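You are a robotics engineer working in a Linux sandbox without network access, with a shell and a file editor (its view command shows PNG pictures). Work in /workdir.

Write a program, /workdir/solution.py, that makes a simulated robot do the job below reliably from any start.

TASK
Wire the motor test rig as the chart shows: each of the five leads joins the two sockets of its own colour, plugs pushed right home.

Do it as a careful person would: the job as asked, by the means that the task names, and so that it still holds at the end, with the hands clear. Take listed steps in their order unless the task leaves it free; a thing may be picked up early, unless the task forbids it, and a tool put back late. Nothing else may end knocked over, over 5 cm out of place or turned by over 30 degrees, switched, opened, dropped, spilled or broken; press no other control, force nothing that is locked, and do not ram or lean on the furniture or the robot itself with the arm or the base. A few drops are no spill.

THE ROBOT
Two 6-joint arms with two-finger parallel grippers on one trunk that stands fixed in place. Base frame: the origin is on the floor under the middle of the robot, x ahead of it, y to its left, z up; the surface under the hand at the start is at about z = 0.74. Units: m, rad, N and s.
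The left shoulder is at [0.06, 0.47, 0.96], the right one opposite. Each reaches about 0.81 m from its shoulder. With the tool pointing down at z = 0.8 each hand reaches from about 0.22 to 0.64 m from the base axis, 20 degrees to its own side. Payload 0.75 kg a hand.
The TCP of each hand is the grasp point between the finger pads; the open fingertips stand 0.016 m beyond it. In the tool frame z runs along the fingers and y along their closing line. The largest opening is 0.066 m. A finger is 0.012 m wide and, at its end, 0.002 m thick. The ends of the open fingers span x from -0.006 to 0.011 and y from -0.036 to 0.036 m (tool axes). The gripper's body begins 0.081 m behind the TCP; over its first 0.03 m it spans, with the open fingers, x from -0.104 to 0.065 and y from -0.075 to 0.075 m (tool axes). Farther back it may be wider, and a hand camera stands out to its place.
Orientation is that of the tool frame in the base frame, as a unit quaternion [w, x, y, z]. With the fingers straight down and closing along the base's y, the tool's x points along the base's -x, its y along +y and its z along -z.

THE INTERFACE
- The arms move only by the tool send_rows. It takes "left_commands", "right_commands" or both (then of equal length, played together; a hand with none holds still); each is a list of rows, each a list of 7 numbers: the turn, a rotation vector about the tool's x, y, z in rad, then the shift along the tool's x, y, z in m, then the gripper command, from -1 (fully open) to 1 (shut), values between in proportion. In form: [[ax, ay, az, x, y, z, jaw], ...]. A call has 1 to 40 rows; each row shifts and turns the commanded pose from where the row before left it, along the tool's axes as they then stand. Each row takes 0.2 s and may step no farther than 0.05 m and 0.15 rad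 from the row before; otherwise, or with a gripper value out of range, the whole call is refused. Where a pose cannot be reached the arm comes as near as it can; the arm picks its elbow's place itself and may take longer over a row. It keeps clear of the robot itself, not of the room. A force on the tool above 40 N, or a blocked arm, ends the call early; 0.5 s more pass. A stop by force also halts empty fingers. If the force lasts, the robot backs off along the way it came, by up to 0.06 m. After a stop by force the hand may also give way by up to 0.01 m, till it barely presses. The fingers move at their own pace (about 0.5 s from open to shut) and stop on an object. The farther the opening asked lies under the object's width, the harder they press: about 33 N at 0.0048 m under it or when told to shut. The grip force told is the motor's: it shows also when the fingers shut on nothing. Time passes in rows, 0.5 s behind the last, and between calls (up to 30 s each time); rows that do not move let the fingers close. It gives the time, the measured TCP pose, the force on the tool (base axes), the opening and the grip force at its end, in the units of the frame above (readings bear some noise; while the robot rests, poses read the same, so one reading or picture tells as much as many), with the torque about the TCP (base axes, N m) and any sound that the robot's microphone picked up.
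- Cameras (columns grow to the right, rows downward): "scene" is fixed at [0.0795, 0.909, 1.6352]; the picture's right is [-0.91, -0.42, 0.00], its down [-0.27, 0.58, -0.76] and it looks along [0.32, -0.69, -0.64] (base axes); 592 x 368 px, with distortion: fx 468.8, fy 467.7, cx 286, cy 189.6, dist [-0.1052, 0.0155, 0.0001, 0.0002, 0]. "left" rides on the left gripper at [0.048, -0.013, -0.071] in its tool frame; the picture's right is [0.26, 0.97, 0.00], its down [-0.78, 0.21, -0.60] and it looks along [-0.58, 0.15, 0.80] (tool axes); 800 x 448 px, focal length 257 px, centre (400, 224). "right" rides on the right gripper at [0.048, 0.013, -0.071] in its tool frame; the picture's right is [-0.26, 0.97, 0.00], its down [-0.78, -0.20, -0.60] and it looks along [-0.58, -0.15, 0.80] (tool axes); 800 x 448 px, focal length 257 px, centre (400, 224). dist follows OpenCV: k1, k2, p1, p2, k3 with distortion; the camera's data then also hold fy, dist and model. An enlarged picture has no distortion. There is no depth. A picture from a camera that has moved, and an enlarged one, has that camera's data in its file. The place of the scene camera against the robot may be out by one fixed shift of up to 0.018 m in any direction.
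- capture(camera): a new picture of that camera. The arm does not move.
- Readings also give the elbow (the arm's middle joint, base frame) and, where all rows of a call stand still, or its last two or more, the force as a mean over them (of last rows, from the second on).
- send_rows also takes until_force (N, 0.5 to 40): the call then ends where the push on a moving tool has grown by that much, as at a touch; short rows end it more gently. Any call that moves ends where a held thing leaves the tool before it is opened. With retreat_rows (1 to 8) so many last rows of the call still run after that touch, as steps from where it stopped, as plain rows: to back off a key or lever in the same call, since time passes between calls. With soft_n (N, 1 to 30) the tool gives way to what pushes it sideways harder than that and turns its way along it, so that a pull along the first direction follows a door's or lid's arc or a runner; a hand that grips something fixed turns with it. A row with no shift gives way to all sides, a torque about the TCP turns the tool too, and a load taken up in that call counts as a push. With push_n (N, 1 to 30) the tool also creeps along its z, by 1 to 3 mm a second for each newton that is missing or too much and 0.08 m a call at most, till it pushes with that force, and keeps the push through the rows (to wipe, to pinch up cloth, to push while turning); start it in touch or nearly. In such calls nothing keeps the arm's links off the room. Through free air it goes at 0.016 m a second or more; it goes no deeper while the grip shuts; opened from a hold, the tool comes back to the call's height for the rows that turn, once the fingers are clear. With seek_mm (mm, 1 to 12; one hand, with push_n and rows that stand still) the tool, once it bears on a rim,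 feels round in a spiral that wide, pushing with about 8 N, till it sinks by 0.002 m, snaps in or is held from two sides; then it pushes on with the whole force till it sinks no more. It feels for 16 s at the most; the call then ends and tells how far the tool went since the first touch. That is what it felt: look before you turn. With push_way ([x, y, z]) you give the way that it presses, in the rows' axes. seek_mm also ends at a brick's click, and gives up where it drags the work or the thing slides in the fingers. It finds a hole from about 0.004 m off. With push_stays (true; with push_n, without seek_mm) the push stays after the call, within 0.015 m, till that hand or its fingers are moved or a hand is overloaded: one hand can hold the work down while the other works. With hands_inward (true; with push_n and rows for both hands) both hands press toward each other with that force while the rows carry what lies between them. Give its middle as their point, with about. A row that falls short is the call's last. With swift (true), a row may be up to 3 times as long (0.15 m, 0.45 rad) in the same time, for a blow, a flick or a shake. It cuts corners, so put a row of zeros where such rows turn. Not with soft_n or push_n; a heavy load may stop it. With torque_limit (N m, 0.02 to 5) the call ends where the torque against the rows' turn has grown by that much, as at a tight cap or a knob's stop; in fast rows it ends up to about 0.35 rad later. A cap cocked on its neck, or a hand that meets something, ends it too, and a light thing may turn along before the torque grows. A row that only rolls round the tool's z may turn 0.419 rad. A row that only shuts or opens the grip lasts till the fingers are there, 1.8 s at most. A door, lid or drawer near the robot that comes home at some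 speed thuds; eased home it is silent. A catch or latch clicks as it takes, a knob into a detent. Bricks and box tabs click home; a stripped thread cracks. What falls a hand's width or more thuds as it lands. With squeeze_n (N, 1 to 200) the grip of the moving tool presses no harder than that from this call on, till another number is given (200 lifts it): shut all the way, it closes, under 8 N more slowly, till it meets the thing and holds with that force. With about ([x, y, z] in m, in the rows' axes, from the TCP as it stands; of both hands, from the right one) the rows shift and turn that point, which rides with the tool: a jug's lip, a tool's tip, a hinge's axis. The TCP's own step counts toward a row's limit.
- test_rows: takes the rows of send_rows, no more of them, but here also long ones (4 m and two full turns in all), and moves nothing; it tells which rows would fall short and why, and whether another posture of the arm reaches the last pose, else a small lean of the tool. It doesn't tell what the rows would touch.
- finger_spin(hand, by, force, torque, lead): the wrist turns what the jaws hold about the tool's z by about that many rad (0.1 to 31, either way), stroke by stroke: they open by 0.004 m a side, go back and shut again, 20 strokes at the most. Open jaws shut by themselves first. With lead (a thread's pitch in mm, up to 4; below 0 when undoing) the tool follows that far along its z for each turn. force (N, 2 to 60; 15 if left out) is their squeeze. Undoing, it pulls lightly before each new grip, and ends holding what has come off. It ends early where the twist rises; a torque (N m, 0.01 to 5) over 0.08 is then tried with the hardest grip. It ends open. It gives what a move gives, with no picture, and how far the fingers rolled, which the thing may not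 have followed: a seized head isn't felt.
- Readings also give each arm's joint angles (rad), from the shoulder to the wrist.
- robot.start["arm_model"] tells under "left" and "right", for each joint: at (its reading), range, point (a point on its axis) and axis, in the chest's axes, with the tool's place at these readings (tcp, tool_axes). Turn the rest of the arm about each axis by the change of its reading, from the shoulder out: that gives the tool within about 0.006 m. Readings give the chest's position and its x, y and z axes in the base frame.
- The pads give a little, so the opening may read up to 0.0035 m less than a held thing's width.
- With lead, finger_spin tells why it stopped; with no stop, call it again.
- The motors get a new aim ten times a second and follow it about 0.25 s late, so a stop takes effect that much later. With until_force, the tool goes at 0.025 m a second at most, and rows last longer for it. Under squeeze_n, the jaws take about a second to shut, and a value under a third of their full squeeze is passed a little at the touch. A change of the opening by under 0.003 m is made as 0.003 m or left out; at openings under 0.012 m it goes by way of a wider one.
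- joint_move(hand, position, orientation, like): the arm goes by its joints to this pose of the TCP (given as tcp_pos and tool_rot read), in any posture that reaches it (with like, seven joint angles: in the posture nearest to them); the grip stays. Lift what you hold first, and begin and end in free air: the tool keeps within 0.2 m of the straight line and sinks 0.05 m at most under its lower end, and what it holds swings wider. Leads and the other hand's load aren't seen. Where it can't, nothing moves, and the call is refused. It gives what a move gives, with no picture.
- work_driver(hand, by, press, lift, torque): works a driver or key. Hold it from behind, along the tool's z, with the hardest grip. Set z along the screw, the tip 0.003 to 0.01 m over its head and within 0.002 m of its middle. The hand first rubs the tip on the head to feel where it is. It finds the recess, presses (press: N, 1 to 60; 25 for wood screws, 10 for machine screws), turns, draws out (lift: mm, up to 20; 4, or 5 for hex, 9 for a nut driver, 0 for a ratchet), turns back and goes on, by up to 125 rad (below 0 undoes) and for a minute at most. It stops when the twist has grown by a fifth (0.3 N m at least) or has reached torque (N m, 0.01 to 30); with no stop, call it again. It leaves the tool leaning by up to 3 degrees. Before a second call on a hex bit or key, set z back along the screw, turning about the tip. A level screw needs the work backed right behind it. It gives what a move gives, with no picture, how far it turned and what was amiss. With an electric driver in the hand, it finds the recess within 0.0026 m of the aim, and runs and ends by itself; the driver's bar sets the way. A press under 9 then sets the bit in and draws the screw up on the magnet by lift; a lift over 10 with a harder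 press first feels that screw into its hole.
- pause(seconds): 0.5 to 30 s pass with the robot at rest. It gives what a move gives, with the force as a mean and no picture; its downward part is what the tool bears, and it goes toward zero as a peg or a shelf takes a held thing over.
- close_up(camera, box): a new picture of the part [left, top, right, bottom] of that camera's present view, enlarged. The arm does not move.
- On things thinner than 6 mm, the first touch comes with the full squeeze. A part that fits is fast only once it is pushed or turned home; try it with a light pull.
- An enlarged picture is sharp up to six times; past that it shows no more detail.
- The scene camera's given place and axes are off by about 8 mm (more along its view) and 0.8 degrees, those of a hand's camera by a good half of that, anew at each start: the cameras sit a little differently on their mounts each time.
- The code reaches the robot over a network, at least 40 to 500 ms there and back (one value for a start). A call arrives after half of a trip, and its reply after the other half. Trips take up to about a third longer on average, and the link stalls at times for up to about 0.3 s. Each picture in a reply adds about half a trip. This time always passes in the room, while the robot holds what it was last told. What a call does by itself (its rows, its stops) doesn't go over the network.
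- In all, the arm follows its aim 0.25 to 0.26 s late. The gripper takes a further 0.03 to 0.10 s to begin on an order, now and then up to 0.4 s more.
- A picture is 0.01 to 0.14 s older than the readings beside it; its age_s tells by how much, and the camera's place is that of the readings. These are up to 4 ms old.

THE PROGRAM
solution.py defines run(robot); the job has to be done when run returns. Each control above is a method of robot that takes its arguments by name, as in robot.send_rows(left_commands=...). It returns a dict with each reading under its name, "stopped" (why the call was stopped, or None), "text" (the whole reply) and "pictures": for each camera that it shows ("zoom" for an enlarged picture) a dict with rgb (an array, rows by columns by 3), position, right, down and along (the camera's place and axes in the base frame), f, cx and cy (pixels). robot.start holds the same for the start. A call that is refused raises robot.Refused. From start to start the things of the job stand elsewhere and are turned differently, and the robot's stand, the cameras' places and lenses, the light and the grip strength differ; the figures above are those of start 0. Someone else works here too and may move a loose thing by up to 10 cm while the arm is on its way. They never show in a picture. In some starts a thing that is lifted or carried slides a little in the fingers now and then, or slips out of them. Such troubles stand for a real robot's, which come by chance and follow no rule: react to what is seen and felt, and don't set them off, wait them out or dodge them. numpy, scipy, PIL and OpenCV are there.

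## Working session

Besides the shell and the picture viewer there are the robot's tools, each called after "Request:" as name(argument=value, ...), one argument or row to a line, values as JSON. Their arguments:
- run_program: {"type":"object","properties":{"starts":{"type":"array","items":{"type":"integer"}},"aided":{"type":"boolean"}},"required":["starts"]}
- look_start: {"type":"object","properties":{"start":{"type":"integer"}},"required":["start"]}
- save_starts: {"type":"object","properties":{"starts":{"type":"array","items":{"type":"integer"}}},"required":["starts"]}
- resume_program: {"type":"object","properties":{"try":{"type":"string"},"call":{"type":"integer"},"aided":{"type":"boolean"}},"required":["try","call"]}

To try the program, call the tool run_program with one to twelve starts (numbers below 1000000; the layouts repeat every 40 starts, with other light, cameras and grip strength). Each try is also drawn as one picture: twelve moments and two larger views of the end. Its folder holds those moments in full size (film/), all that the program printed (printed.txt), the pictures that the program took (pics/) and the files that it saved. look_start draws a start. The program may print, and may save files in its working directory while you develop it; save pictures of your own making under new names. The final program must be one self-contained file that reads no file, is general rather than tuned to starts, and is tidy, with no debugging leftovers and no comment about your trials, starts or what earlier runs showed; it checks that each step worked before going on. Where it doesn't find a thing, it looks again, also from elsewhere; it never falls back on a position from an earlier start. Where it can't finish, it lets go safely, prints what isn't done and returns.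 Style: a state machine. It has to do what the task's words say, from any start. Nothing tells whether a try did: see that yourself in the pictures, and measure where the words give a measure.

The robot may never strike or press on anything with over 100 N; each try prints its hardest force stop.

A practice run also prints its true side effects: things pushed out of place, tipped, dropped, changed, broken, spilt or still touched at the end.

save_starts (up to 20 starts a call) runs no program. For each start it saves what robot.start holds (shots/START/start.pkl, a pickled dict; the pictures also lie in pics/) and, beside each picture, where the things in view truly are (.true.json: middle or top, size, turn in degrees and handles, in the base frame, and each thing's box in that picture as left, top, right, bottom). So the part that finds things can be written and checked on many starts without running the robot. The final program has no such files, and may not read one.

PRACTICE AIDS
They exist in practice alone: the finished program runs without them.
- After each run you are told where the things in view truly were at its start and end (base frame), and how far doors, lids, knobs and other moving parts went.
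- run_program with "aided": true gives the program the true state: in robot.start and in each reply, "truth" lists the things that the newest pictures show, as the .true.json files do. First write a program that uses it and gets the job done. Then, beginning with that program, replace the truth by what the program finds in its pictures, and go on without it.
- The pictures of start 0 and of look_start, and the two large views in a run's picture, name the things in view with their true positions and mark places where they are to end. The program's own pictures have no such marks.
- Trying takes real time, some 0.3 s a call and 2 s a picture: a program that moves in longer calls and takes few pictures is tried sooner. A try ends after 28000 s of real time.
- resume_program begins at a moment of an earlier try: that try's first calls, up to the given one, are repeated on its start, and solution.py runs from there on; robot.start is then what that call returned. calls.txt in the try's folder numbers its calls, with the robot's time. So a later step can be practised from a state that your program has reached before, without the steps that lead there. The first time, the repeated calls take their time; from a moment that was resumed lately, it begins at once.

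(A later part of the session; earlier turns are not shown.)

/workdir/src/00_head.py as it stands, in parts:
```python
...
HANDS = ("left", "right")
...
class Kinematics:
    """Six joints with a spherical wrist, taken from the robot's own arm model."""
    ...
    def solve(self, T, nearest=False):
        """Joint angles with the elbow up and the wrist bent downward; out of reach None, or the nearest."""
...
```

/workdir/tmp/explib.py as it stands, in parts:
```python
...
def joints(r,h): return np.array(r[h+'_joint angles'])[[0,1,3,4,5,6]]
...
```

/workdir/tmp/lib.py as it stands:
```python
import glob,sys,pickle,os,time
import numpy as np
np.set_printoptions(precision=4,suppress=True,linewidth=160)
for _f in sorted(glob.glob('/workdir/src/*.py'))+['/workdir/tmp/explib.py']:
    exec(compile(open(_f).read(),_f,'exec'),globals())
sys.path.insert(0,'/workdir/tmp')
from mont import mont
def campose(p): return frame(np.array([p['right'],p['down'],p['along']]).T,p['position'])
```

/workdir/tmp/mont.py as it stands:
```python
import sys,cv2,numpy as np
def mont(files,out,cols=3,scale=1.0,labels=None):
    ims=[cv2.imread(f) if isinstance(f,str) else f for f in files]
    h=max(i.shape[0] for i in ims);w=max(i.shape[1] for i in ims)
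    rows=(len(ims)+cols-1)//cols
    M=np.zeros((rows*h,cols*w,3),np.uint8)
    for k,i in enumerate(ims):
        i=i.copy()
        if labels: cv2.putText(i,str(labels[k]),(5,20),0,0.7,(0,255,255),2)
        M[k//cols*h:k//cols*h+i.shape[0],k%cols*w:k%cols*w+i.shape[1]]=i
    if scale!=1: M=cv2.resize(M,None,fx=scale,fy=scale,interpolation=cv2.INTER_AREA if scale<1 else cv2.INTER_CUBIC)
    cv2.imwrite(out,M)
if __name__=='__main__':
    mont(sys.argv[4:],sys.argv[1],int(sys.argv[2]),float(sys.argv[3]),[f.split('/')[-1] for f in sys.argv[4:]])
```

Request:
run_program(
  starts=[0,4],
  aided=true,
)

```text
start 0: the program ran to its end; ended at 148 s after 80 calls; force stops 0; side effects: none; picture: runs/007_start0/film.png
truly, at the start (base frame, m): blue lead middle [0.299, 0.099, 0.742]; blue plug middle [0.285, 0.267, 0.745], turned 6.0 degrees; blue plug middle [0.314, -0.07, 0.745], turned 5.0 degrees; red lead middle [0.344, 0.046, 0.742]; red plug middle [0.325, 0.214, 0.745], turned -180.0 degrees; red plug middle [0.363, -0.122, 0.745], turned -10.0 degrees; green lead middle [0.431, -0.106, 0.742]; green plug middle [0.422, 0.063, 0.745], turned -177.0 degrees; green plug middle [0.44, -0.274, 0.745], turned 4.0 degrees; black lead middle [0.453, 0.155, 0.742]; black plug middle [0.4, 0.315, 0.745], turned -162.0 degrees; black plug middle [0.508, -0.005, 0.745], turned 20.0 degrees; yellow lead middle [0.435, 0.052, 0.742]; yellow plug middle [0.404, 0.218, 0.745], turned -171.0 degrees; yellow plug middle [0.466, -0.114, 0.745], turned 47.0 degrees; scrap tray middle [0.5, -0.425, 0.751], turned -90.0 degrees
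truly, at the end (base frame, m): blue lead middle [0.299, 0.099, 0.742]; blue plug middle [0.285, 0.267, 0.745], turned 6.0 degrees; blue plug middle [0.314, -0.07, 0.745], turned 5.0 degrees; red lead middle [0.344, 0.046, 0.742]; red plug middle [0.325, 0.214, 0.745], turned -180.0 degrees; green lead middle [0.403, -0.067, 0.742]; green plug middle [0.425, 0.081, 0.745], turned 27.0 degrees; green plug middle [0.505, -0.171, 0.745], turned -138.0 degrees; black lead middle [0.453, 0.155, 0.742]; black plug middle [0.4, 0.315, 0.745], turned -162.0 degrees; black plug middle [0.508, -0.005, 0.745], turned 20.0 degrees; yellow lead middle [0.435, 0.052, 0.742]; yellow plug middle [0.404, 0.218, 0.745], turned -173.0 degrees; yellow plug middle [0.466, -0.114, 0.745], turned 56.0 degrees; wiring chart middle [0.747, -0.028, 0.873], turned -89.0 degrees; scrap tray middle [0.5, -0.425, 0.751], turned -90.0 degrees
 ] -87.70938995736148 right 25 8
   settle [-2.8 -1.2 -3.3] [ 0.06 -0.62 -0.03]
   settle [-1.5 -1.3 -1.3] [ 0.09 -0.37 -0.29]
   settle [0.6 0.3 1.4] [-0.12  0.22 -0.08]
   settle [1.3 0.9 2.5] [-0.08  0.22  0.08]
   settle [1.7 1.1 2.4] [-0.16  0.3   0.1 ]
   settle [1.8 0.8 2.5] [-0.24  0.22  0.12]
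0.006 [ 0.4  2.  11.3] [-6.4 -4.7  1.4]
0.003 [2.3 3.7 6.5] [-3.4 -0.9  4.1]
0.001 [2.9 2.6 3. ] [2.1 1.2 2.3]
0.0 [2.2 1.9 1.8] [5.9 6.3 8.2]
-0.001 [2.  1.9 1.9] [ 5.8  7.  10.2]
-0.002 [2.  1.8 2.1] [ 4.   6.8 14. ]
width 0.0099 [-3.9  1.5  1.6]
width 0.0096
   settle [ 3.  -1.6 -0.2] [-0.15 -0.42 -0.07]
   settle [ 0.3 -1.8 -0.7] [ 0.31 -0.09 -0.17]
   settle [-1.5 -1.4 -1.2] [0.41 0.49 0.28]
   settle [-1.4  1.1 -0.6] [-0.03 -0.09 -0.09]
   settle [-1.7  1.4 -0.5] [-0.08  0.05 -0.32]
   settle [-2.1  1.8 -0.4] [-0.27  0.28 -0.16]
False [0. 0. 0. 0. 0. 0.]
observer 0.2 [ 0.4885 -0.0727  0.8702]
False
   settle [0.2 0.8 1.3] [-0.17 -0.2  -0.18]
   settle [0.4 0.8 1.5] [-0.17 -0.31 -0.18]
   settle [0.5 0.7 1.7] [-0.17 -0.31 -0.18]
   settle [0.6 0.7 1.8] [-0.17 -0.31 -0.18]
   settle [1.  0.8 1.9] [-0.14 -0.31 -0.07]
   settle [1.1 0.8 2. ] [-0.14 -0.31 -0.07]
   settle [11.2  0.8  2.2] [-0.16 -0.4  -0.07]
   settle [11.4  0.6  2.3] [-0.16 -0.4  -0.07]
   settle [10.8 -0.3  2.3] [ 0.06 -0.29 -0.12]
   settle [11.  -0.3  2.5] [ 0.06 -0.29 -0.12]
   settle [11.1 -0.2  2.6] [ 0.2  -0.29 -0.03]
   settle [11.2 -0.2  2.7] [ 0.09 -0.29 -0.01]
clock: 144.2
left_tcp_pos: [0.4875, -0.0745, 0.9006]
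left_tool_rot: [0.265, 0.503, 0.814, -0.123]
left_ft_force: [-4.4, 4.4, 1.0]
left_mean force: [-4.56, 5.69, 0.47]
left_ft_torque: [0.04, 0.02, 0.06]
left_gripper_width: 0.0659
left_gripper_force: 0.0
left_joint angles: [0.888, 0.974, 0.0, 0.641, 0.072, 0.939, -0.244]
left_elbow: [0.238, 0.251, 1.0788]
right_tcp_pos: [0.5005, -0.1482, 0.7854]
right_tool_rot: [0.207, 0.011, 0.978, -0.004]
right_ft_force: [1.2, 0.3, 0.7]
right_mean force: [1.47, 1.08, 0.66]
right_ft_torque: [-0.04, 0.04, -0.01]
right_gripper_width: 0.0096
right_gripper_force: 33.0
right_joint angles: [0.733, 0.721, 0.0, 1.484, -0.461, 0.681, 1.08]
right_elbow: [0.2399, -0.307, 1.146]
right hand out of reach, approached as far as the arm can: row 1, 2, 3 (row 1: the arm would meet the robot's body; short by 0.0 m and 0.0 rad)
right joints allow a turn about the tool's z of: [1.92, 0.0]
chest position: [0.0001, 0.0001, 0.9601]
chest axes: [[1.0, 0.0, 0.0], [0.0, 1.0, 0.0], [0.0, 0.0, 1.0]]
[-32.5  -0.3  -3.9]

start 4: the program ran to its end; ended at 129 s after 81 calls; force stops 2, the hardest at 46 N; side effects: none; picture: runs/007_start4/film.png
truly, at the start (base frame, m): blue lead middle [0.226, 0.111, 0.745]; blue plug middle [0.247, 0.277, 0.746], turned 179.0 degrees; blue plug middle [0.222, -0.057, 0.746], turned 5.0 degrees; red lead middle [0.236, -0.014, 0.743]; red plug middle [0.264, 0.143, 0.746], turned -109.0 degrees; red plug middle [0.253, -0.18, 0.745], turned -172.0 degrees; green lead middle [0.32, 0.129, 0.742]; green plug middle [0.328, 0.298, 0.745], turned 178.0 degrees; green plug middle [0.314, -0.04, 0.745], turned -1.0 degrees; black lead middle [0.388, 0.1, 0.742]; black plug middle [0.368, 0.268, 0.745], turned -177.0 degrees; black plug middle [0.409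, -0.068, 0.745], turned 9.0 degrees; yellow lead middle [0.386, -0.029, 0.744]; yellow plug middle [0.416, 0.137, 0.746], turned -125.0 degrees; yellow plug middle [0.369, -0.197, 0.745], turned -2.0 degrees; wiring chart middle [0.645, 0.04, 0.873], turned -90.0 degrees
truly, at the end (base frame, m): blue lead middle [0.226, 0.111, 0.745]; blue plug middle [0.247, 0.277, 0.746], turned 179.0 degrees; blue plug middle [0.222, -0.057, 0.746], turned 5.0 degrees; red lead middle [0.236, -0.014, 0.743]; red plug middle [0.264, 0.143, 0.746], turned -109.0 degrees; red plug middle [0.253, -0.18, 0.745], turned -172.0 degrees; green lead middle [0.32, 0.129, 0.742]; green plug middle [0.328, 0.298, 0.745], turned 177.0 degrees; green plug middle [0.314, -0.04, 0.745], turned -1.0 degrees; black lead middle [0.388, 0.1, 0.742]; black plug middle [0.368, 0.268, 0.745], turned -177.0 degrees; black plug middle [0.409, -0.068, 0.745], turned 9.0 degrees; yellow lead middle [0.386, -0.029, 0.744]; yellow plug middle [0.416, 0.137, 0.746], turned -125.0 degrees; yellow plug middle [0.369, -0.197, 0.745], turned -2.0 degrees; wiring chart middle [0.645, 0.04, 0.873], turned -90.0 degrees
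 [ -68.9  -27.1 -138.4] [34.38  3.8  76.65]
   settle [ -64.8  -25.  -132.5] [34.15  3.08 73.42]
0.006 [ 88.6 -25.6   2.7] [-8.7 10.4  3.6]
0.003 [ 86.9 -80.9   2.9] [-9.  20.5 11.1]
0.001 [ 85.2 -85.4   2.8] [11.  -4.3 10.7]
0.0 [ 83.3 -87.2   2.8] [-1.8 14.3 10.7]
-0.001 [ 82.9 -87.7   2.8] [ 8.9  3.9 12. ]
-0.002 [  72.  -101.1    3. ] [ 1.  12.4 10.2]
width 0.0 [  60.9 -111.     2.3]
width 0.0
   settle [ 11.7 -13.1 -56.5] [-21.13  -1.2  -44.04]
   settle [ 13.2 -11.6 -56.1] [-21.79  -1.62 -43.27]
   settle [ 12.3 -12.3 -56.6] [-21.99  -1.68 -42.59]
   settle [ 11.  -12.5 -56.4] [-22.12  -1.36 -42.05]
   settle [  9.7 -13.1 -56.4] [-22.25  -1.27 -41.53]
   settle [  8.8 -13.3 -56.7] [-22.52  -1.33 -40.61]
True [-1.2 -1.8 -3.8 -0.1  1.1  0.4]
observer 0.16 [0.3998 0.0605 0.8538]
False
   settle [  7.3 -14.6 -55.7] [-22.41  -1.16 -39.84]
   settle [  6.8 -14.4 -55.6] [-22.48  -0.94 -39.59]
   settle [  4.7 -15.3 -55.1] [-22.87  -1.02 -38.04]
   settle [  4.4 -16.5 -53.2] [-23.01  -1.05 -37.63]
   settle [  4.1 -17.2 -51.8] [-23.12  -1.34 -37.1 ]
   settle [  3.1 -17.  -50.7] [-23.06  -1.11 -36.77]
   settle [ 11.5 -19.1 -48.8] [-22.97  -1.16 -36.03]
   settle [ 12.2 -18.9 -47.3] [-22.96  -1.44 -35.52]
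   settle [ 11.2 -19.3 -46.1] [-23.38  -1.25 -34.69]
   settle [ 10.8 -20.1 -44.8] [-23.02  -1.37 -34.75]
   settle [  9.5 -20.8 -43.2] [-23.34  -1.66 -33.49]
   settle [  8.3 -21.7 -41.3] [-23.37  -1.46 -33.1 ]
clock: 125.3
left_tcp_pos: [0.4466, 0.1047, 0.827]
left_tool_rot: [0.182, 0.286, 0.93, -0.145]
left_ft_force: [-3.2, 2.0, 1.9]
left_mean force: [-4.78, 3.24, 2.04]
left_ft_torque: [0.04, 0.08, 0.02]
left_gripper_width: 0.0
left_gripper_force: 25.6
left_joint angles: [0.714, 0.539, 0.0, 1.681, -2.89, -0.478, 3.061]
left_elbow: [0.215, 0.336, 1.1869]
left hand out of reach, approached as far as the arm can: row 3 (row 3: joint 6 at its end (1 is at the shoulder); short by 0.0 m and 0.0 rad)
right_tcp_pos: [0.5424, -0.0186, 0.8554]
right_tool_rot: [0.296, -0.274, 0.912, 0.076]
right_ft_force: [-0.4, -0.5, 1.5]
right_mean force: [-0.74, -0.72, 2.1]
right_ft_torque: [-0.04, 0.08, 0.0]
right_gripper_width: 0.0656
right_gripper_force: 0.0
right_joint angles: [0.796, 0.843, 0.0, 1.058, -0.241, 0.649, 0.36]
right_elbow: [0.245, -0.282, 1.1148]
left joints allow a turn about the tool's z of: [6.109, 0.0]
chest position: [0.0001, -0.0, 0.9602]
chest axes: [[1.0, 0.0, 0.0], [0.0, 1.0, 0.0], [0.0, 0.0, 1.0]]
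stops so far: 2, the hardest at 46 N
[12.4 -4.5 35.9]
```

```bash
cd /workdir && head -22 runs/007_start0/printed.txt; head -30 runs/007_start4/printed.txt; cat > tmp/c3.py <<'E'
exec(open('tmp/lib.py').read())
D=pickle.load(open(sys.argv[1]+'/log.pkl','rb')); st=D['start']
kin={h:Kinematics(st['arm_model'][h],np.array(st['chest position'])) for h in HANDS}
last={}
for i,c in enumerate(D['log']):
    if c['name']!='send_rows': continue
    h=[k for k in c['args'] if 'commands' in k][0].split('_')[0]; r=c['reply']
    q=joints(r,h); qc=kin[h].solve(c['cmd'][h],True)
    print(i,h[0],len(c['args'][h+'_commands']),'q',np.round(q,2),'dq',np.round((q-last.get(h,q))*1000).astype(int),'lag',np.round((qc-q)*1000,1),r['stopped'] or '',[l for l in r['text'].split('\n') if 'reach' in l]); last[h]=q
E
python3 tmp/c3.py runs/007_start0 | cut -c1-260
```

```text
[ 0.44  0.24  0.83 -1.57  0.61  0.  ] [-16.8 -11.3   3.4   1.7   5.4   6.9] 0.9226441631504922
[0.3  0.   0.88 0.79 0.61 0.  ] [ 4.7  1.1 -2.4  0.9  0.   1.1] 0.9689119170984456
[ 0.44  0.    0.88 -1.57  0.35  0.  ] [ 2.1  1.3  2.  -0.  -0.3 -0.4] 0.9571428571428572
[ 0.3   0.24  0.88 -1.57  0.61  0.  ] [-1.6 -2.5 -0.9  1.5  0.7  0.9] 0.9363207547169812
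[0.37 0.   0.88 0.79 0.35 0.  ] [ 0.5 -2.9 -3.6  0.5 -0.2  0.7] 0.9599109131403119
[True, True, True, True, True, True] [-0.0104  0.5405  0.0571  0.779 ] [-1.8 -4.9 -1.1 45.6  3.6 36.1 -0.3 -0.3 -0.5 -0.5  0.7  1.8]
[ 0.45 -0.24  0.83  1.57  0.61  0.  ] [-12.8   2.2 -11.4  -3.2   3.3   2.2] 0.8195266272189349
[ 0.38  0.    0.88 -0.79  0.35  0.  ] [ 5.6  1.   0.5 -0.5  1.7  2.5] 0.9362745098039216
[ 0.31 -0.24  0.88  1.57  0.61  0.  ] [ 1.   5.1  7.7 -2.2  1.5 -0.9] 0.926530612244898
[0.45 0.   0.88 1.57 0.35 0.  ] [ 0.3 -0.3 -2.1  1.1 -0.3  0. ] 0.9186295503211992
[ 0.31  0.    0.88 -0.79  0.61  0.  ] [ 4.3 -3.5 -4.4  1.3  2.1  0.4] 0.9606741573033708
[True, True, True, True, True, True] [0.003  0.5472 0.0651 0.7801] [  0.9  -5.8   1.2  -3.4 -13.7 -22.6  -0.7   1.5  -0.3  -0.4  -0.2   1.2]
10
0.4445567674609122 green [ 0.4404 -0.285   0.745 ] -87.70938995736148 right 25 8
   settle [-2.8 -1.2 -3.3] [ 0.06 -0.62 -0.03]
   settle [-1.5 -1.3 -1.3] [ 0.09 -0.37 -0.29]
   settle [0.6 0.3 1.4] [-0.12  0.22 -0.08]
   settle [1.3 0.9 2.5] [-0.08  0.22  0.08]
   settle [1.7 1.1 2.4] [-0.16  0.3   0.1 ]
   settle [1.8 0.8 2.5] [-0.24  0.22  0.12]
0.006 [ 0.4  2.  11.3] [-6.4 -4.7  1.4]
0.003 [2.3 3.7 6.5] [-3.4 -0.9  4.1]
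[ 0.21  0.24  0.88 -1.57  0.61  0.  ] [-30.3  -7.7  10.    4.9   1.1   5.9] 0.8601036269430051
[0.21 0.   0.88 0.79 0.61 0.  ] [-1.6 -3.2 -2.6 -0.   1.1  3.1] 0.8064516129032258
[ 0.35  0.24  0.83 -1.57  0.61  0.  ] [ 0.6 12.8  7.  -1.2  1.7  0.1] 0.7489114658925979
[0.35 0.   0.88 0.79 0.61 0.  ] [-10.2   2.8   3.4   0.5  -0.6   0.6] 0.8411214953271028
[0.35 0.   0.88 0.79 0.35 0.  ] [0. 0. 0. 0. 0. 0.] 0
[True, True, True, True, True, False] [0.0089 0.4497 0.0693 0.7789] [  1.6   0.1  -2.8 -32.7  -2.1 -25.8  -9.6  -7.9   0.4  -0.7   0.8   1.6]
[ 0.35 -0.24  0.83  1.57  0.61  0.  ] [-1.9  7.5  6.9 -1.6  5.1  4.6] 0.8642857142857143
[ 0.35  0.    0.88 -0.79  0.61  0.  ] [ 0.5 -1.   2.7 -1.4 -0.1 -0.1] 0.9696969696969697
[ 0.35  0.    0.88 -0.79  0.35  0.  ] [0. 0. 0. 0. 0. 0.] 0.49242424242424243
[ 0.28  0.    0.83 -0.79  0.61  0.  ] [-2.1  0.7  2.3  1.4  0.3  2.6] 0.9578947368421052
[ 0.21 -0.24  0.83  1.57  0.61  0.  ] [-0.4 -3.3  0.4  0.5  1.1  1.4] 0.8720748829953198
[True, True, True, False, True, True] [-0.0029  0.4446  0.0639  0.7787] [  7.8   3.6   0.5 -25.5   0.2  74.7   4.8  -1.5   1.1  -0.8  -0.4   0.6]
10
0.5363428725886094 red [0.2693 0.1527 0.746 ] 61.38954033403475 left 25 3
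   settle [-148.6  -59.6 -290.6] [ 67.34  12.52 160.36]
   settle [-139.4  -55.1 -275.5] [ 63.63  10.07 150.07]
   settle [-124.9  -50.6 -245.5] [ 56.89   8.49 135.6 ]
   settle [ -73.1  -29.4 -144.9] [34.81  4.52 80.43]
   settle [ -68.9  -27.1 -138.4] [34.38  3.8  76.65]
   settle [ -64.8  -25.  -132.5] [34.15  3.08 73.42]
0.006 [ 88.6 -25.6   2.7] [-8.7 10.4  3.6]
0.003 [ 86.9 -80.9   2.9] [-9.  20.5 11.1]
0.001 [ 85.2 -85.4   2.8] [11.  -4.3 10.7]
0.0 [ 83.3 -87.2   2.8] [-1.8 14.3 10.7]
-0.001 [ 82.9 -87.7   2.8] [ 8.9  3.9 12. ]
-0.002 [  72.  -101.1    3. ] [ 1.  12.4 10.2]
width 0.0 [  60.9 -111.     2.3]
width 0.0
   settle [ 11.7 -13.1 -56.5] [-21.13  -1.2  -44.04]
   settle [ 13.2 -11.6 -56.1] [-21.79  -1.62 -43.27]
0 l 8 q [ 0.23 -0.42  2.19  0.01  1.37  0.22] dq [0 0 0 0 0 0] lag [-3.   1.6  0.3 -9.   4.6  4. ]  []
1 r 10 q [ 0.23 -0.42  2.19  0.01  1.37  0.22] dq [0 0 0 0 0 0] lag [ -5.9  -3.7   0.2 -10.    1.1  -1.9]  []
2 l 14 q [ 1.16  0.22  1.6  -0.55  0.96  1.05] dq [ 937  642 -585 -555 -412  832] lag [ 0.4  4.2 -9.4  7.4 -7.1 -2. ]  []
4 l 15 q [ 0.3   0.45  1.9   0.85  0.81 -1.95] dq [ -864   231   295  1394  -145 -3005] lag [ -4.    6.9  -8.1 -11.1  -0.2   2.2]  []
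6 l 25 q [ 1.28  0.96  0.76 -0.59  1.72  2.02] dq [  979   516 -1140 -1434   910  3976] lag [  8.4 -11.   18.2   7.4 -10.4  14.2]  []
8 l 25 q [ 0.82  0.83  0.93  0.21  1.14 -0.88] dq [ -464  -134   171   799  -578 -2903] lag [ -3.3  -3.6   8.6   4.  -11.8  -1. ]  []
10 l 11 q [ 0.46  0.03  2.36  0.89  0.69 -1.88] dq [ -359  -805  1433   677  -457 -1001] lag [ -9.6  -5.4  11.8   4.5   5.2 -11. ]  []
12 l 25 q [ 1.1   0.99  0.63 -0.39  1.63  1.84] dq [  644   964 -1731 -1279   946  3719] lag [ 1.4 -6.4  8.  11.4 -5.7  7.9]  []
14 l 17 q [ 0.22 -0.41  2.18 -0.03  1.37  0.18] dq [ -877 -1404  1551   356  -264 -1656] lag [  2.8  -3.5   7.5 -12.6   1.    5.9]  []
15 r 14 q [ 1.14  0.16  1.67 -0.53  0.93  1.03] dq [ 907  581 -515 -544 -442  805] lag [  3.8   6.4  -3.1  -4.3 -12.5   8.9]  []
17 r 14 q [ 0.29  0.47  1.87  0.89  0.84 -1.89] dq [ -845   307   192  1422   -92 -2918] lag [ -6.    1.4  -4.8 -14.6  -4.4   5.5]  []
19 r 25 q [ 1.08  1.    0.59 -0.33  1.67  1.88] dq [  791   536 -1280 -1221   834  3768] lag [ 7.  -4.2 10.5  4.9 -6.9  8.6]  []
21 r 25 q [ 0.44  0.02  2.35  0.94  0.73 -1.83] dq [ -642  -981  1765  1277  -948 -3711] lag [ -4.   -0.8   5.7 -17.   -1.4  16. ]  []
23 r 11 q [ 0.8   0.83  0.92  0.27  1.17 -0.83] dq [  358   809 -1435  -673   445  1004] lag [ 5.1  5.7 -9.9 -5.3  0.3  7. ]  []
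25 r 25 q [ 1.27  0.96  0.77 -0.54  1.74  2.08] dq [ 474  122 -150 -814  564 2902] lag [ 4.8 -0.5  0.3 10.2 -0.4 10. ]  []
27 r 17 q [ 0.22 -0.42  2.19  0.02  1.38  0.23] dq [-1057 -1370  1426   560  -354 -1841] lag [  7.2  -1.9  -4.  -13.6   7.8  11.7]  []
29 r 20 q [ 0.64  0.64  1.55 -0.36  1.24  2.36] dq [ 420 1052 -646 -378 -144 2127] lag [  7.8  10.2   6.4 -13.8   5.9  15.1]  []
32 r 4 q [ 0.64  0.72  1.55 -0.38  1.17  2.4 ] dq [  4  84   2 -18 -69  35] lag [ 3.8  4.7  8.8 -8.2 -2.  13.6]  []
33 r 3 q [ 0.64  0.72  1.55 -0.38  1.17  2.41] dq [ 3  3  4 -3 -2 13] lag [  5.3   6.7  13.  -12.7  -2.   11.6]  []
34 r 3 q [ 0.64  0.73  1.56 -0.39  1.17  2.41] dq [ 2  6  3 -5  2  3] lag [  4.5   1.9  15.4 -11.8  -3.9   8.7]  []
35 r 3 q [ 0.64  0.73  1.56 -0.39  1.16  2.41] dq [ 0  0  5  0 -6  0] lag [  3.5  -2.1  11.1 -10.6   0.5   4.9]  []
36 r 3 q [ 0.64  0.73  1.56 -0.39  1.16  2.41] dq [ 0  0  0 -2  2  0] lag [ 2.7 -5.7  6.3 -5.9  2.2  1.6]  []
37 r 3 q [ 0.64  0.73  1.56 -0.39  1.16  2.41] dq [ 0  0  0  3  0 -3] lag [ 1.7 -9.2  1.2 -6.4  4.2  1.3]  []
38 r 3 q [ 0.64  0.73  1.56 -0.38  1.17  2.4 ] dq [ 0  0 -1  4  4 -4] lag [  0.6 -13.3  -1.8 -10.1   1.6   3.5]  []
40 r 3 q [ 0.64  0.73  1.55 -0.38  1.16  2.4 ] dq [ 0  0 -7  0 -4  0] lag [ -1.8   0.8  -7.1 -11.2   3.3   2.4]  []
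41 r 3 q [ 0.64  0.74  1.55 -0.39  1.14  2.41] dq [  0   8  -2  -4 -19   2] lag [ -4.8   7.    1.7 -11.8   2.1   7. ]  []
42 r 3 q [ 0.64  0.74  1.56 -0.39  1.13  2.41] dq [ -2   2   9  -3 -18   5] lag [ -6.2   7.4  12.5 -14.   -1.3   8.9]  []
43 r 3 q [ 0.64  0.74  1.57 -0.39  1.11  2.42] dq [  0  -3  12  -5 -13   7] lag [ -7.    7.8  19.7 -12.5  -3.9   8.6]  []
44 r 3 q [ 0.64  0.73  1.58 -0.4   1.1   2.42] dq [  0  -6  10  -4 -14   5] lag [ -7.5  13.4  23.8 -11.5  -2.6   9.3]  []
45 r 3 q [ 0.64  0.73  1.59 -0.4   1.09  2.43] dq [  2  -5   9  -5 -11   5] lag [-10.2  21.3  27.1  -9.9  -5.7  10.6]  []
46 r 5 q [ 0.65  0.72  1.6  -0.4   1.1   2.43] dq [ 5 -2  9  7 12 -1] lag [-15.2  23.3  18.1 -16.9 -17.7  11.6]  []
48 r 21 q [ 0.74  0.72  1.48 -0.46  0.7   1.08] dq [   89    -8  -121   -61  -406 -1348] lag [ -5.5   1.1   1.7 -10.7 -11.    4.2]  []
49 r 3 q [ 0.73  0.72  1.48 -0.46  0.68  1.08] dq [ -5   1  -1  -4 -13   0] lag [ -6.    1.3   3.6 -14.6  -7.5   4.7]  []
50 r 3 q [ 0.73  0.72  1.48 -0.47  0.68  1.08] dq [  0   0   0 -10  -5   0] lag [ -7.2   1.8   6.1 -12.1  -1.6   7.4]  []
51 r 3 q [ 0.73  0.72  1.48 -0.46  0.69  1.08] dq [-3  0  0  7  9 -1] lag [ -4.3   2.8   6.1 -12.8  -1.2   8.6]  []
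52 r 3 q [ 0.73  0.72  1.48 -0.47  0.69  1.09] dq [ 0  0  0 -4  0  7] lag [ -0.6   2.7   9.3 -13.4  -3.7   7.9]  []
53 r 3 q [ 0.73  0.72  1.48 -0.47  0.68  1.09] dq [ 0  0  1 -5 -2  1] lag [ 3.2  2.5 10.5 -8.5 -2.9  5.4]  []
54 r 3 q [ 0.73  0.72  1.48 -0.46  0.69  1.08] dq [ 0  0  0 10  4 -5] lag [ 6.2  1.4 12.6 -9.6 -8.7  3.7]  []
56 l 21 q [ 0.89  0.97  0.65  0.07  0.94 -0.24] dq [  664  1381 -1532   103  -429  -425] lag [   5.7   15.6   94.4   19.7 -123.9  -24.9]  ['left hand out of reach, approached as far as the arm can: row 17 (row 17: the arm would meet the other arm; short by 0.0
58 r 3 q [ 0.73  0.72  1.48 -0.46  0.69  1.08] dq [ 1  2  0  2  0 -2] lag [  6.1  -3.1  13.4 -13.6 -11.1   4.4]  []
59 r 3 q [ 0.73  0.72  1.48 -0.46  0.69  1.08] dq [0 0 0 0 0 0] lag [  7.2  -6.   14.8 -18.6 -14.4   5.7]  []
60 r 3 q [ 0.73  0.72  1.48 -0.46  0.69  1.08] dq [0 0 0 0 0 0] lag [  8.1  -9.3  16.2 -23.2 -17.6   6.4]  []
61 r 3 q [ 0.73  0.72  1.48 -0.46  0.69  1.08] dq [0 2 0 0 0 0] lag [  8.8 -14.6  17.2 -27.6 -20.3   6.7]  []
62 r 3 q [ 0.73  0.72  1.48 -0.46  0.69  1.08] dq [0 0 0 0 0 0] lag [  9.3 -16.9  15.9 -31.4 -21.6   7.8]  []
63 r 3 q [ 0.73  0.72  1.48 -0.46  0.69  1.08] dq [2 0 0 0 0 0] lag [  7.6 -19.3  14.2 -34.9 -22.6   8.5]  []
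65 r 3 q [ 0.73  0.72  1.48 -0.46  0.69  1.08] dq [ 0  0  0  2  0 -1] lag [ -5.   -1.5 -28.8 -25.4 -11.1 -19.4]  ['right hand out of reach, approached as far as the arm can: row 1 (row 1: the arm would meet the other arm; short by 0.011 m and 0.0 rad)']
66 r 3 q [ 0.73  0.72  1.48 -0.46  0.68  1.08] dq [ 0  0  2  0 -6  0] lag [-17.6  17.  -75.7 -13.1   7.5 -49.1]  ['right hand out of reach, approached as far as the arm can: row 1 (row 1: the arm would meet the other arm; short by 0.011 m and 0.0 rad)']
67 r 3 q [ 0.73  0.72  1.48 -0.46  0.68  1.08] dq [0 0 0 0 0 0] lag [ -29.8   35.6 -121.2   -1.7   25.2  -78.5]  ['right hand out of reach, approached as far as the arm can: row 1 (row 1: the arm would meet the other arm; short by 0.011 m and 0.0 rad)']
68 r 3 q [ 0.73  0.72  1.48 -0.46  0.68  1.08] dq [0 0 0 0 0 0] lag [ -41.8   55.3 -169.8   10.1   44.7 -108.5]  ['right hand out of reach, approached as far as the arm can: row 1 (row 1: the arm would meet the other arm; short by 0.011 m and 0.0 rad)']
69 r 3 q [ 0.73  0.72  1.48 -0.46  0.68  1.08] dq [ 0  0  0 -2  0  0] lag [ -52.6   77.5 -223.6   22.2   69.1 -135.3]  ['right hand out of reach, approached as far as the arm can: row 1 (row 1: the arm would meet the other arm; short by 0.011 m and 0.0 rad)']
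70 r 3 q [ 0.73  0.72  1.48 -0.46  0.68  1.08] dq [ 0  0  2  0 -1  0] lag [ -63.8  100.5 -281.4   33.9   93.8 -163.2]  ['right hand out of reach, approached as far as the arm can: row 1 (row 1: the arm would meet the other arm; short by 0.012 m and 0.0 rad)']
72 r 3 q [ 0.73  0.72  1.48 -0.46  0.68  1.08] dq [0 0 2 0 0 1] lag [ -63.8  100.5 -283.4   33.9   93.8 -164.2]  ["right hand out of reach, approached as far as the arm can: row 1, 2, 3 (row 1: the arm would meet the robot's body; short by 0.0 m and 0.0 rad)"]
74 r 3 q [ 0.73  0.72  1.48 -0.47  0.68  1.08] dq [ 0  0  0 -7  0  0] lag [ 0.8 -0.2  1.9  5.  -2.2  2.2]  []
76 r 4 q [ 0.74  0.72  1.48 -0.47  0.68  1.08] dq [2 0 0 0 0 0] lag [  12.3 -114.6   22.7   42.2   85.8  -46.4]  ['right hand out of reach, approached as far as the arm can: row 1 (row 1: the arm would meet the other arm; short by 0.025 m and 0.0 rad)']
```

View /workdir/runs/007_start0/film.png

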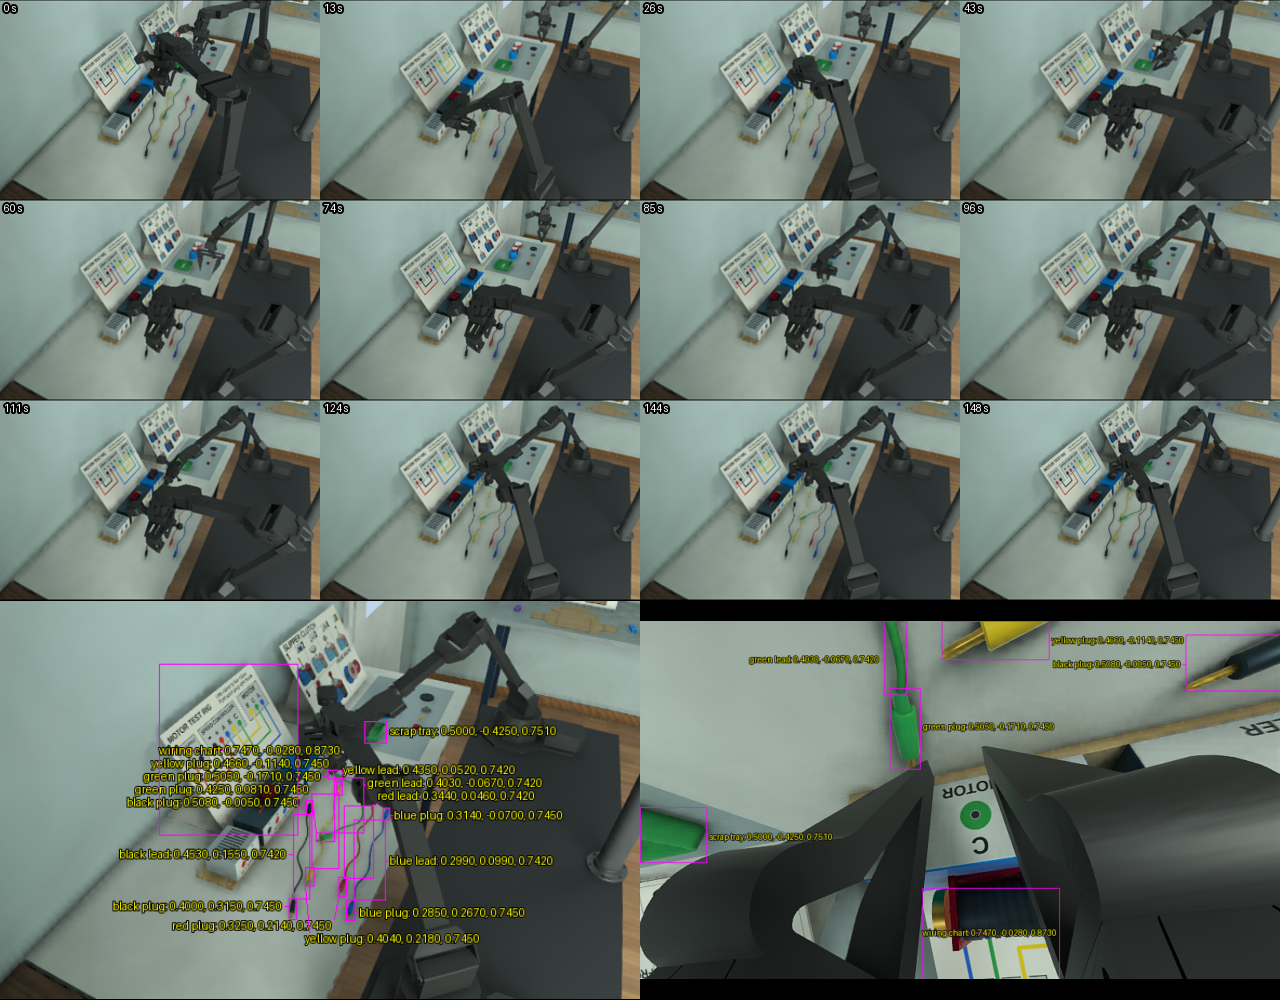

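```bash
cd /workdir && cat > tmp/pv.py <<'E'
exec(open('tmp/lib.py').read())
D=pickle.load(open(sys.argv[1]+'/log.pkl','rb'))
P=[(i,p) for i,c in enumerate(D['log']) for p in c['reply'].get('pictures',{}).values()]
sel=[int(a) for a in sys.argv[4:]]
if not sel: print([i for i,_ in P])
else:
    S=[(i,p) for i,p in P if i in sel]
    mont([p['rgb'][::-1,::-1,::-1].copy() for i,p in S],'tmp/o.png',int(sys.argv[2]),float(sys.argv[3]),[i for i,_ in S])
E
python3 tmp/pv.py runs/007_start0 2 1; python3 tmp/pv.py runs/007_start0 2 1 30 31 39 47 55 57 64 71; python3 tmp/c3.py runs/007_start4 | cut -c1-200 | head -20
```

```text
[3, 5, 7, 9, 11, 13, 16, 18, 20, 22, 24, 26, 28, 30, 31, 39, 47, 55, 57, 64, 71, 73, 75, 77, 78, 79]
0 l 8 q [ 0.22 -0.41  2.18  0.01  1.37  0.22] dq [0 0 0 0 0 0] lag [ -1.4 -10.3   4.6  -7.    4.3  -1.4]  []
1 r 10 q [ 0.22 -0.42  2.18  0.02  1.38  0.21] dq [0 0 0 0 0 0] lag [  8.6  -1.5   4.5 -16.   -0.4  15.6]  []
2 l 14 q [ 1.16  0.24  1.56 -0.53  0.97  1.03] dq [ 932  651 -621 -541 -400  803] lag [ 1.4  3.3 -5.5  3.2 -8.2  5.8]  []
4 l 14 q [ 0.65 -0.22  2.63  1.08  0.57 -1.76] dq [ -504  -464  1063  1614  -399 -2793] lag [-7.   1.9  8.1 -1.1  3.7  1. ]  []
6 l 25 q [ 1.44  0.84  0.98 -0.45  1.71  2.28] dq [  792  1068 -1644 -1532  1138  4041] lag [-4.6 -1.4 -2.1 10.7 -2.1  5.8]  []
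8 l 25 q [ 0.38  0.26  2.26 -2.06 -0.66  1.1 ] dq [-1068  -585  1274 -1604 -2370 -1175] lag [   -3.1     9.3    -5.4  3135.5  1322.3 -3133.5]  []
10 l 25 q [ 0.78  0.21  2.28 -2.28 -0.07  2.27] dq [ 398  -52   26 -222  595 1173] lag [  427.3   851.8 -1715.8  1747.7  1828.6  -300.1]  ["left hand out of reach, approached as far as the arm can: ro
12 l 29 q [ 0.4   0.83  1.19 -2.47 -1.29  1.21] dq [ -370   625 -1094  -188 -1227 -1066] lag [ 723.6   88.  -431.6 2170.9 2884.3  747.4] stopped in row 12 (left hand): the force on the tool passed its
14 l 25 q [ 0.36 -0.3   2.16 -3.06 -1.15  3.06] dq [  -42 -1133   970  -595   139  1850] lag [ -141.1  -120.4    33.3  3093.7  2530.4 -2808.6]  ['left hand out of reach, approached as far as the arm c
15 r 14 q [ 1.13  0.14  1.68 -0.52  0.95  1.01] dq [ 912  562 -509 -533 -429  799] lag [  7.5  12.6 -10.  -11.9 -12.3  13.9]  []
17 r 15 q [ 0.38  0.23  2.26  1.08  0.68 -2.1 ] dq [ -743    93   589  1592  -264 -3110] lag [ -7.1   8.6  -0.   -1.  -11.3 -13.7]  []
19 r 25 q [ 0.79  0.18  2.29  0.57  0.07 -0.62] dq [ 408  -59   25 -501 -614 1478] lag [  406.4   865.4 -1707.3 -1108.   1695.2  2503.6]  ["right hand out of reach, approached as far as the arm can: r
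21 r 28 q [ 0.44  0.53  1.74  0.83  0.92 -1.87] dq [ -347   352  -555   259   855 -1243] lag [  680.    376.7  -967.9 -1133.7   668.   3725.8] stopped in row 9 (right hand): the force on the tool pass
23 r 27 q [ 1.3   1.    0.83 -0.51  1.65  2.1 ] dq [  855   478  -904 -1343   723  3968] lag [ 14.5 -37.6  64.8  21.8 -31.1   0.9]  []
25 r 25 q [ 1.04  0.07  2.6  -3.07  0.16  3.  ] dq [ -262  -935  1764 -2564 -1485   904] lag [ -385.8   -89.2    99.4  4562.9   312.9 -5341.6]  ['right hand out of reach, approached as far as the arm 
27 r 19 q [ 0.6  -0.66  2.35  0.01  1.4   1.05] dq [ -443  -731  -244  3088  1242 -1955] lag [-379.2  234.9 -162.1   11.5  -28.6 -900.1]  []
29 l 22 q [ 0.63 -0.23  2.21 -3.05 -0.85  3.06] dq [269  70  47  10 302  -2] lag [ 540.6  782.1 -468.3 2721.4 2023.3 -576.6]  ['left hand out of reach, approached as far as the arm can: row 5 (row 5: 
32 l 30 q [ 0.49  0.39  1.08 -2.76 -1.82  1.62] dq [ -145   623 -1126   295  -970 -1435] lag [ 685.6  244.6  661.4 2411.1 2910.1  894.1]  ['left hand out of reach, approached as far as the arm can: ro
33 l 23 q [ 0.51  0.41  1.11 -2.77 -1.83  1.44] dq [  24   16   28  -12   -5 -181] lag [  -79.2  1038.8   292.1  3553.5  2374.6 -3614.9]  ['left hand out of reach, approached as far as the arm can: ro
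34 l 22 q [ 0.56  0.44  1.16 -2.82 -1.83  1.18] dq [  48   31   54  -47    1 -257] lag [ 562.9 1865.7 -966.1 2580.8 2895.3 1615.1]  ['left hand out of reach, approached as far as the arm can: row 3 (r
```

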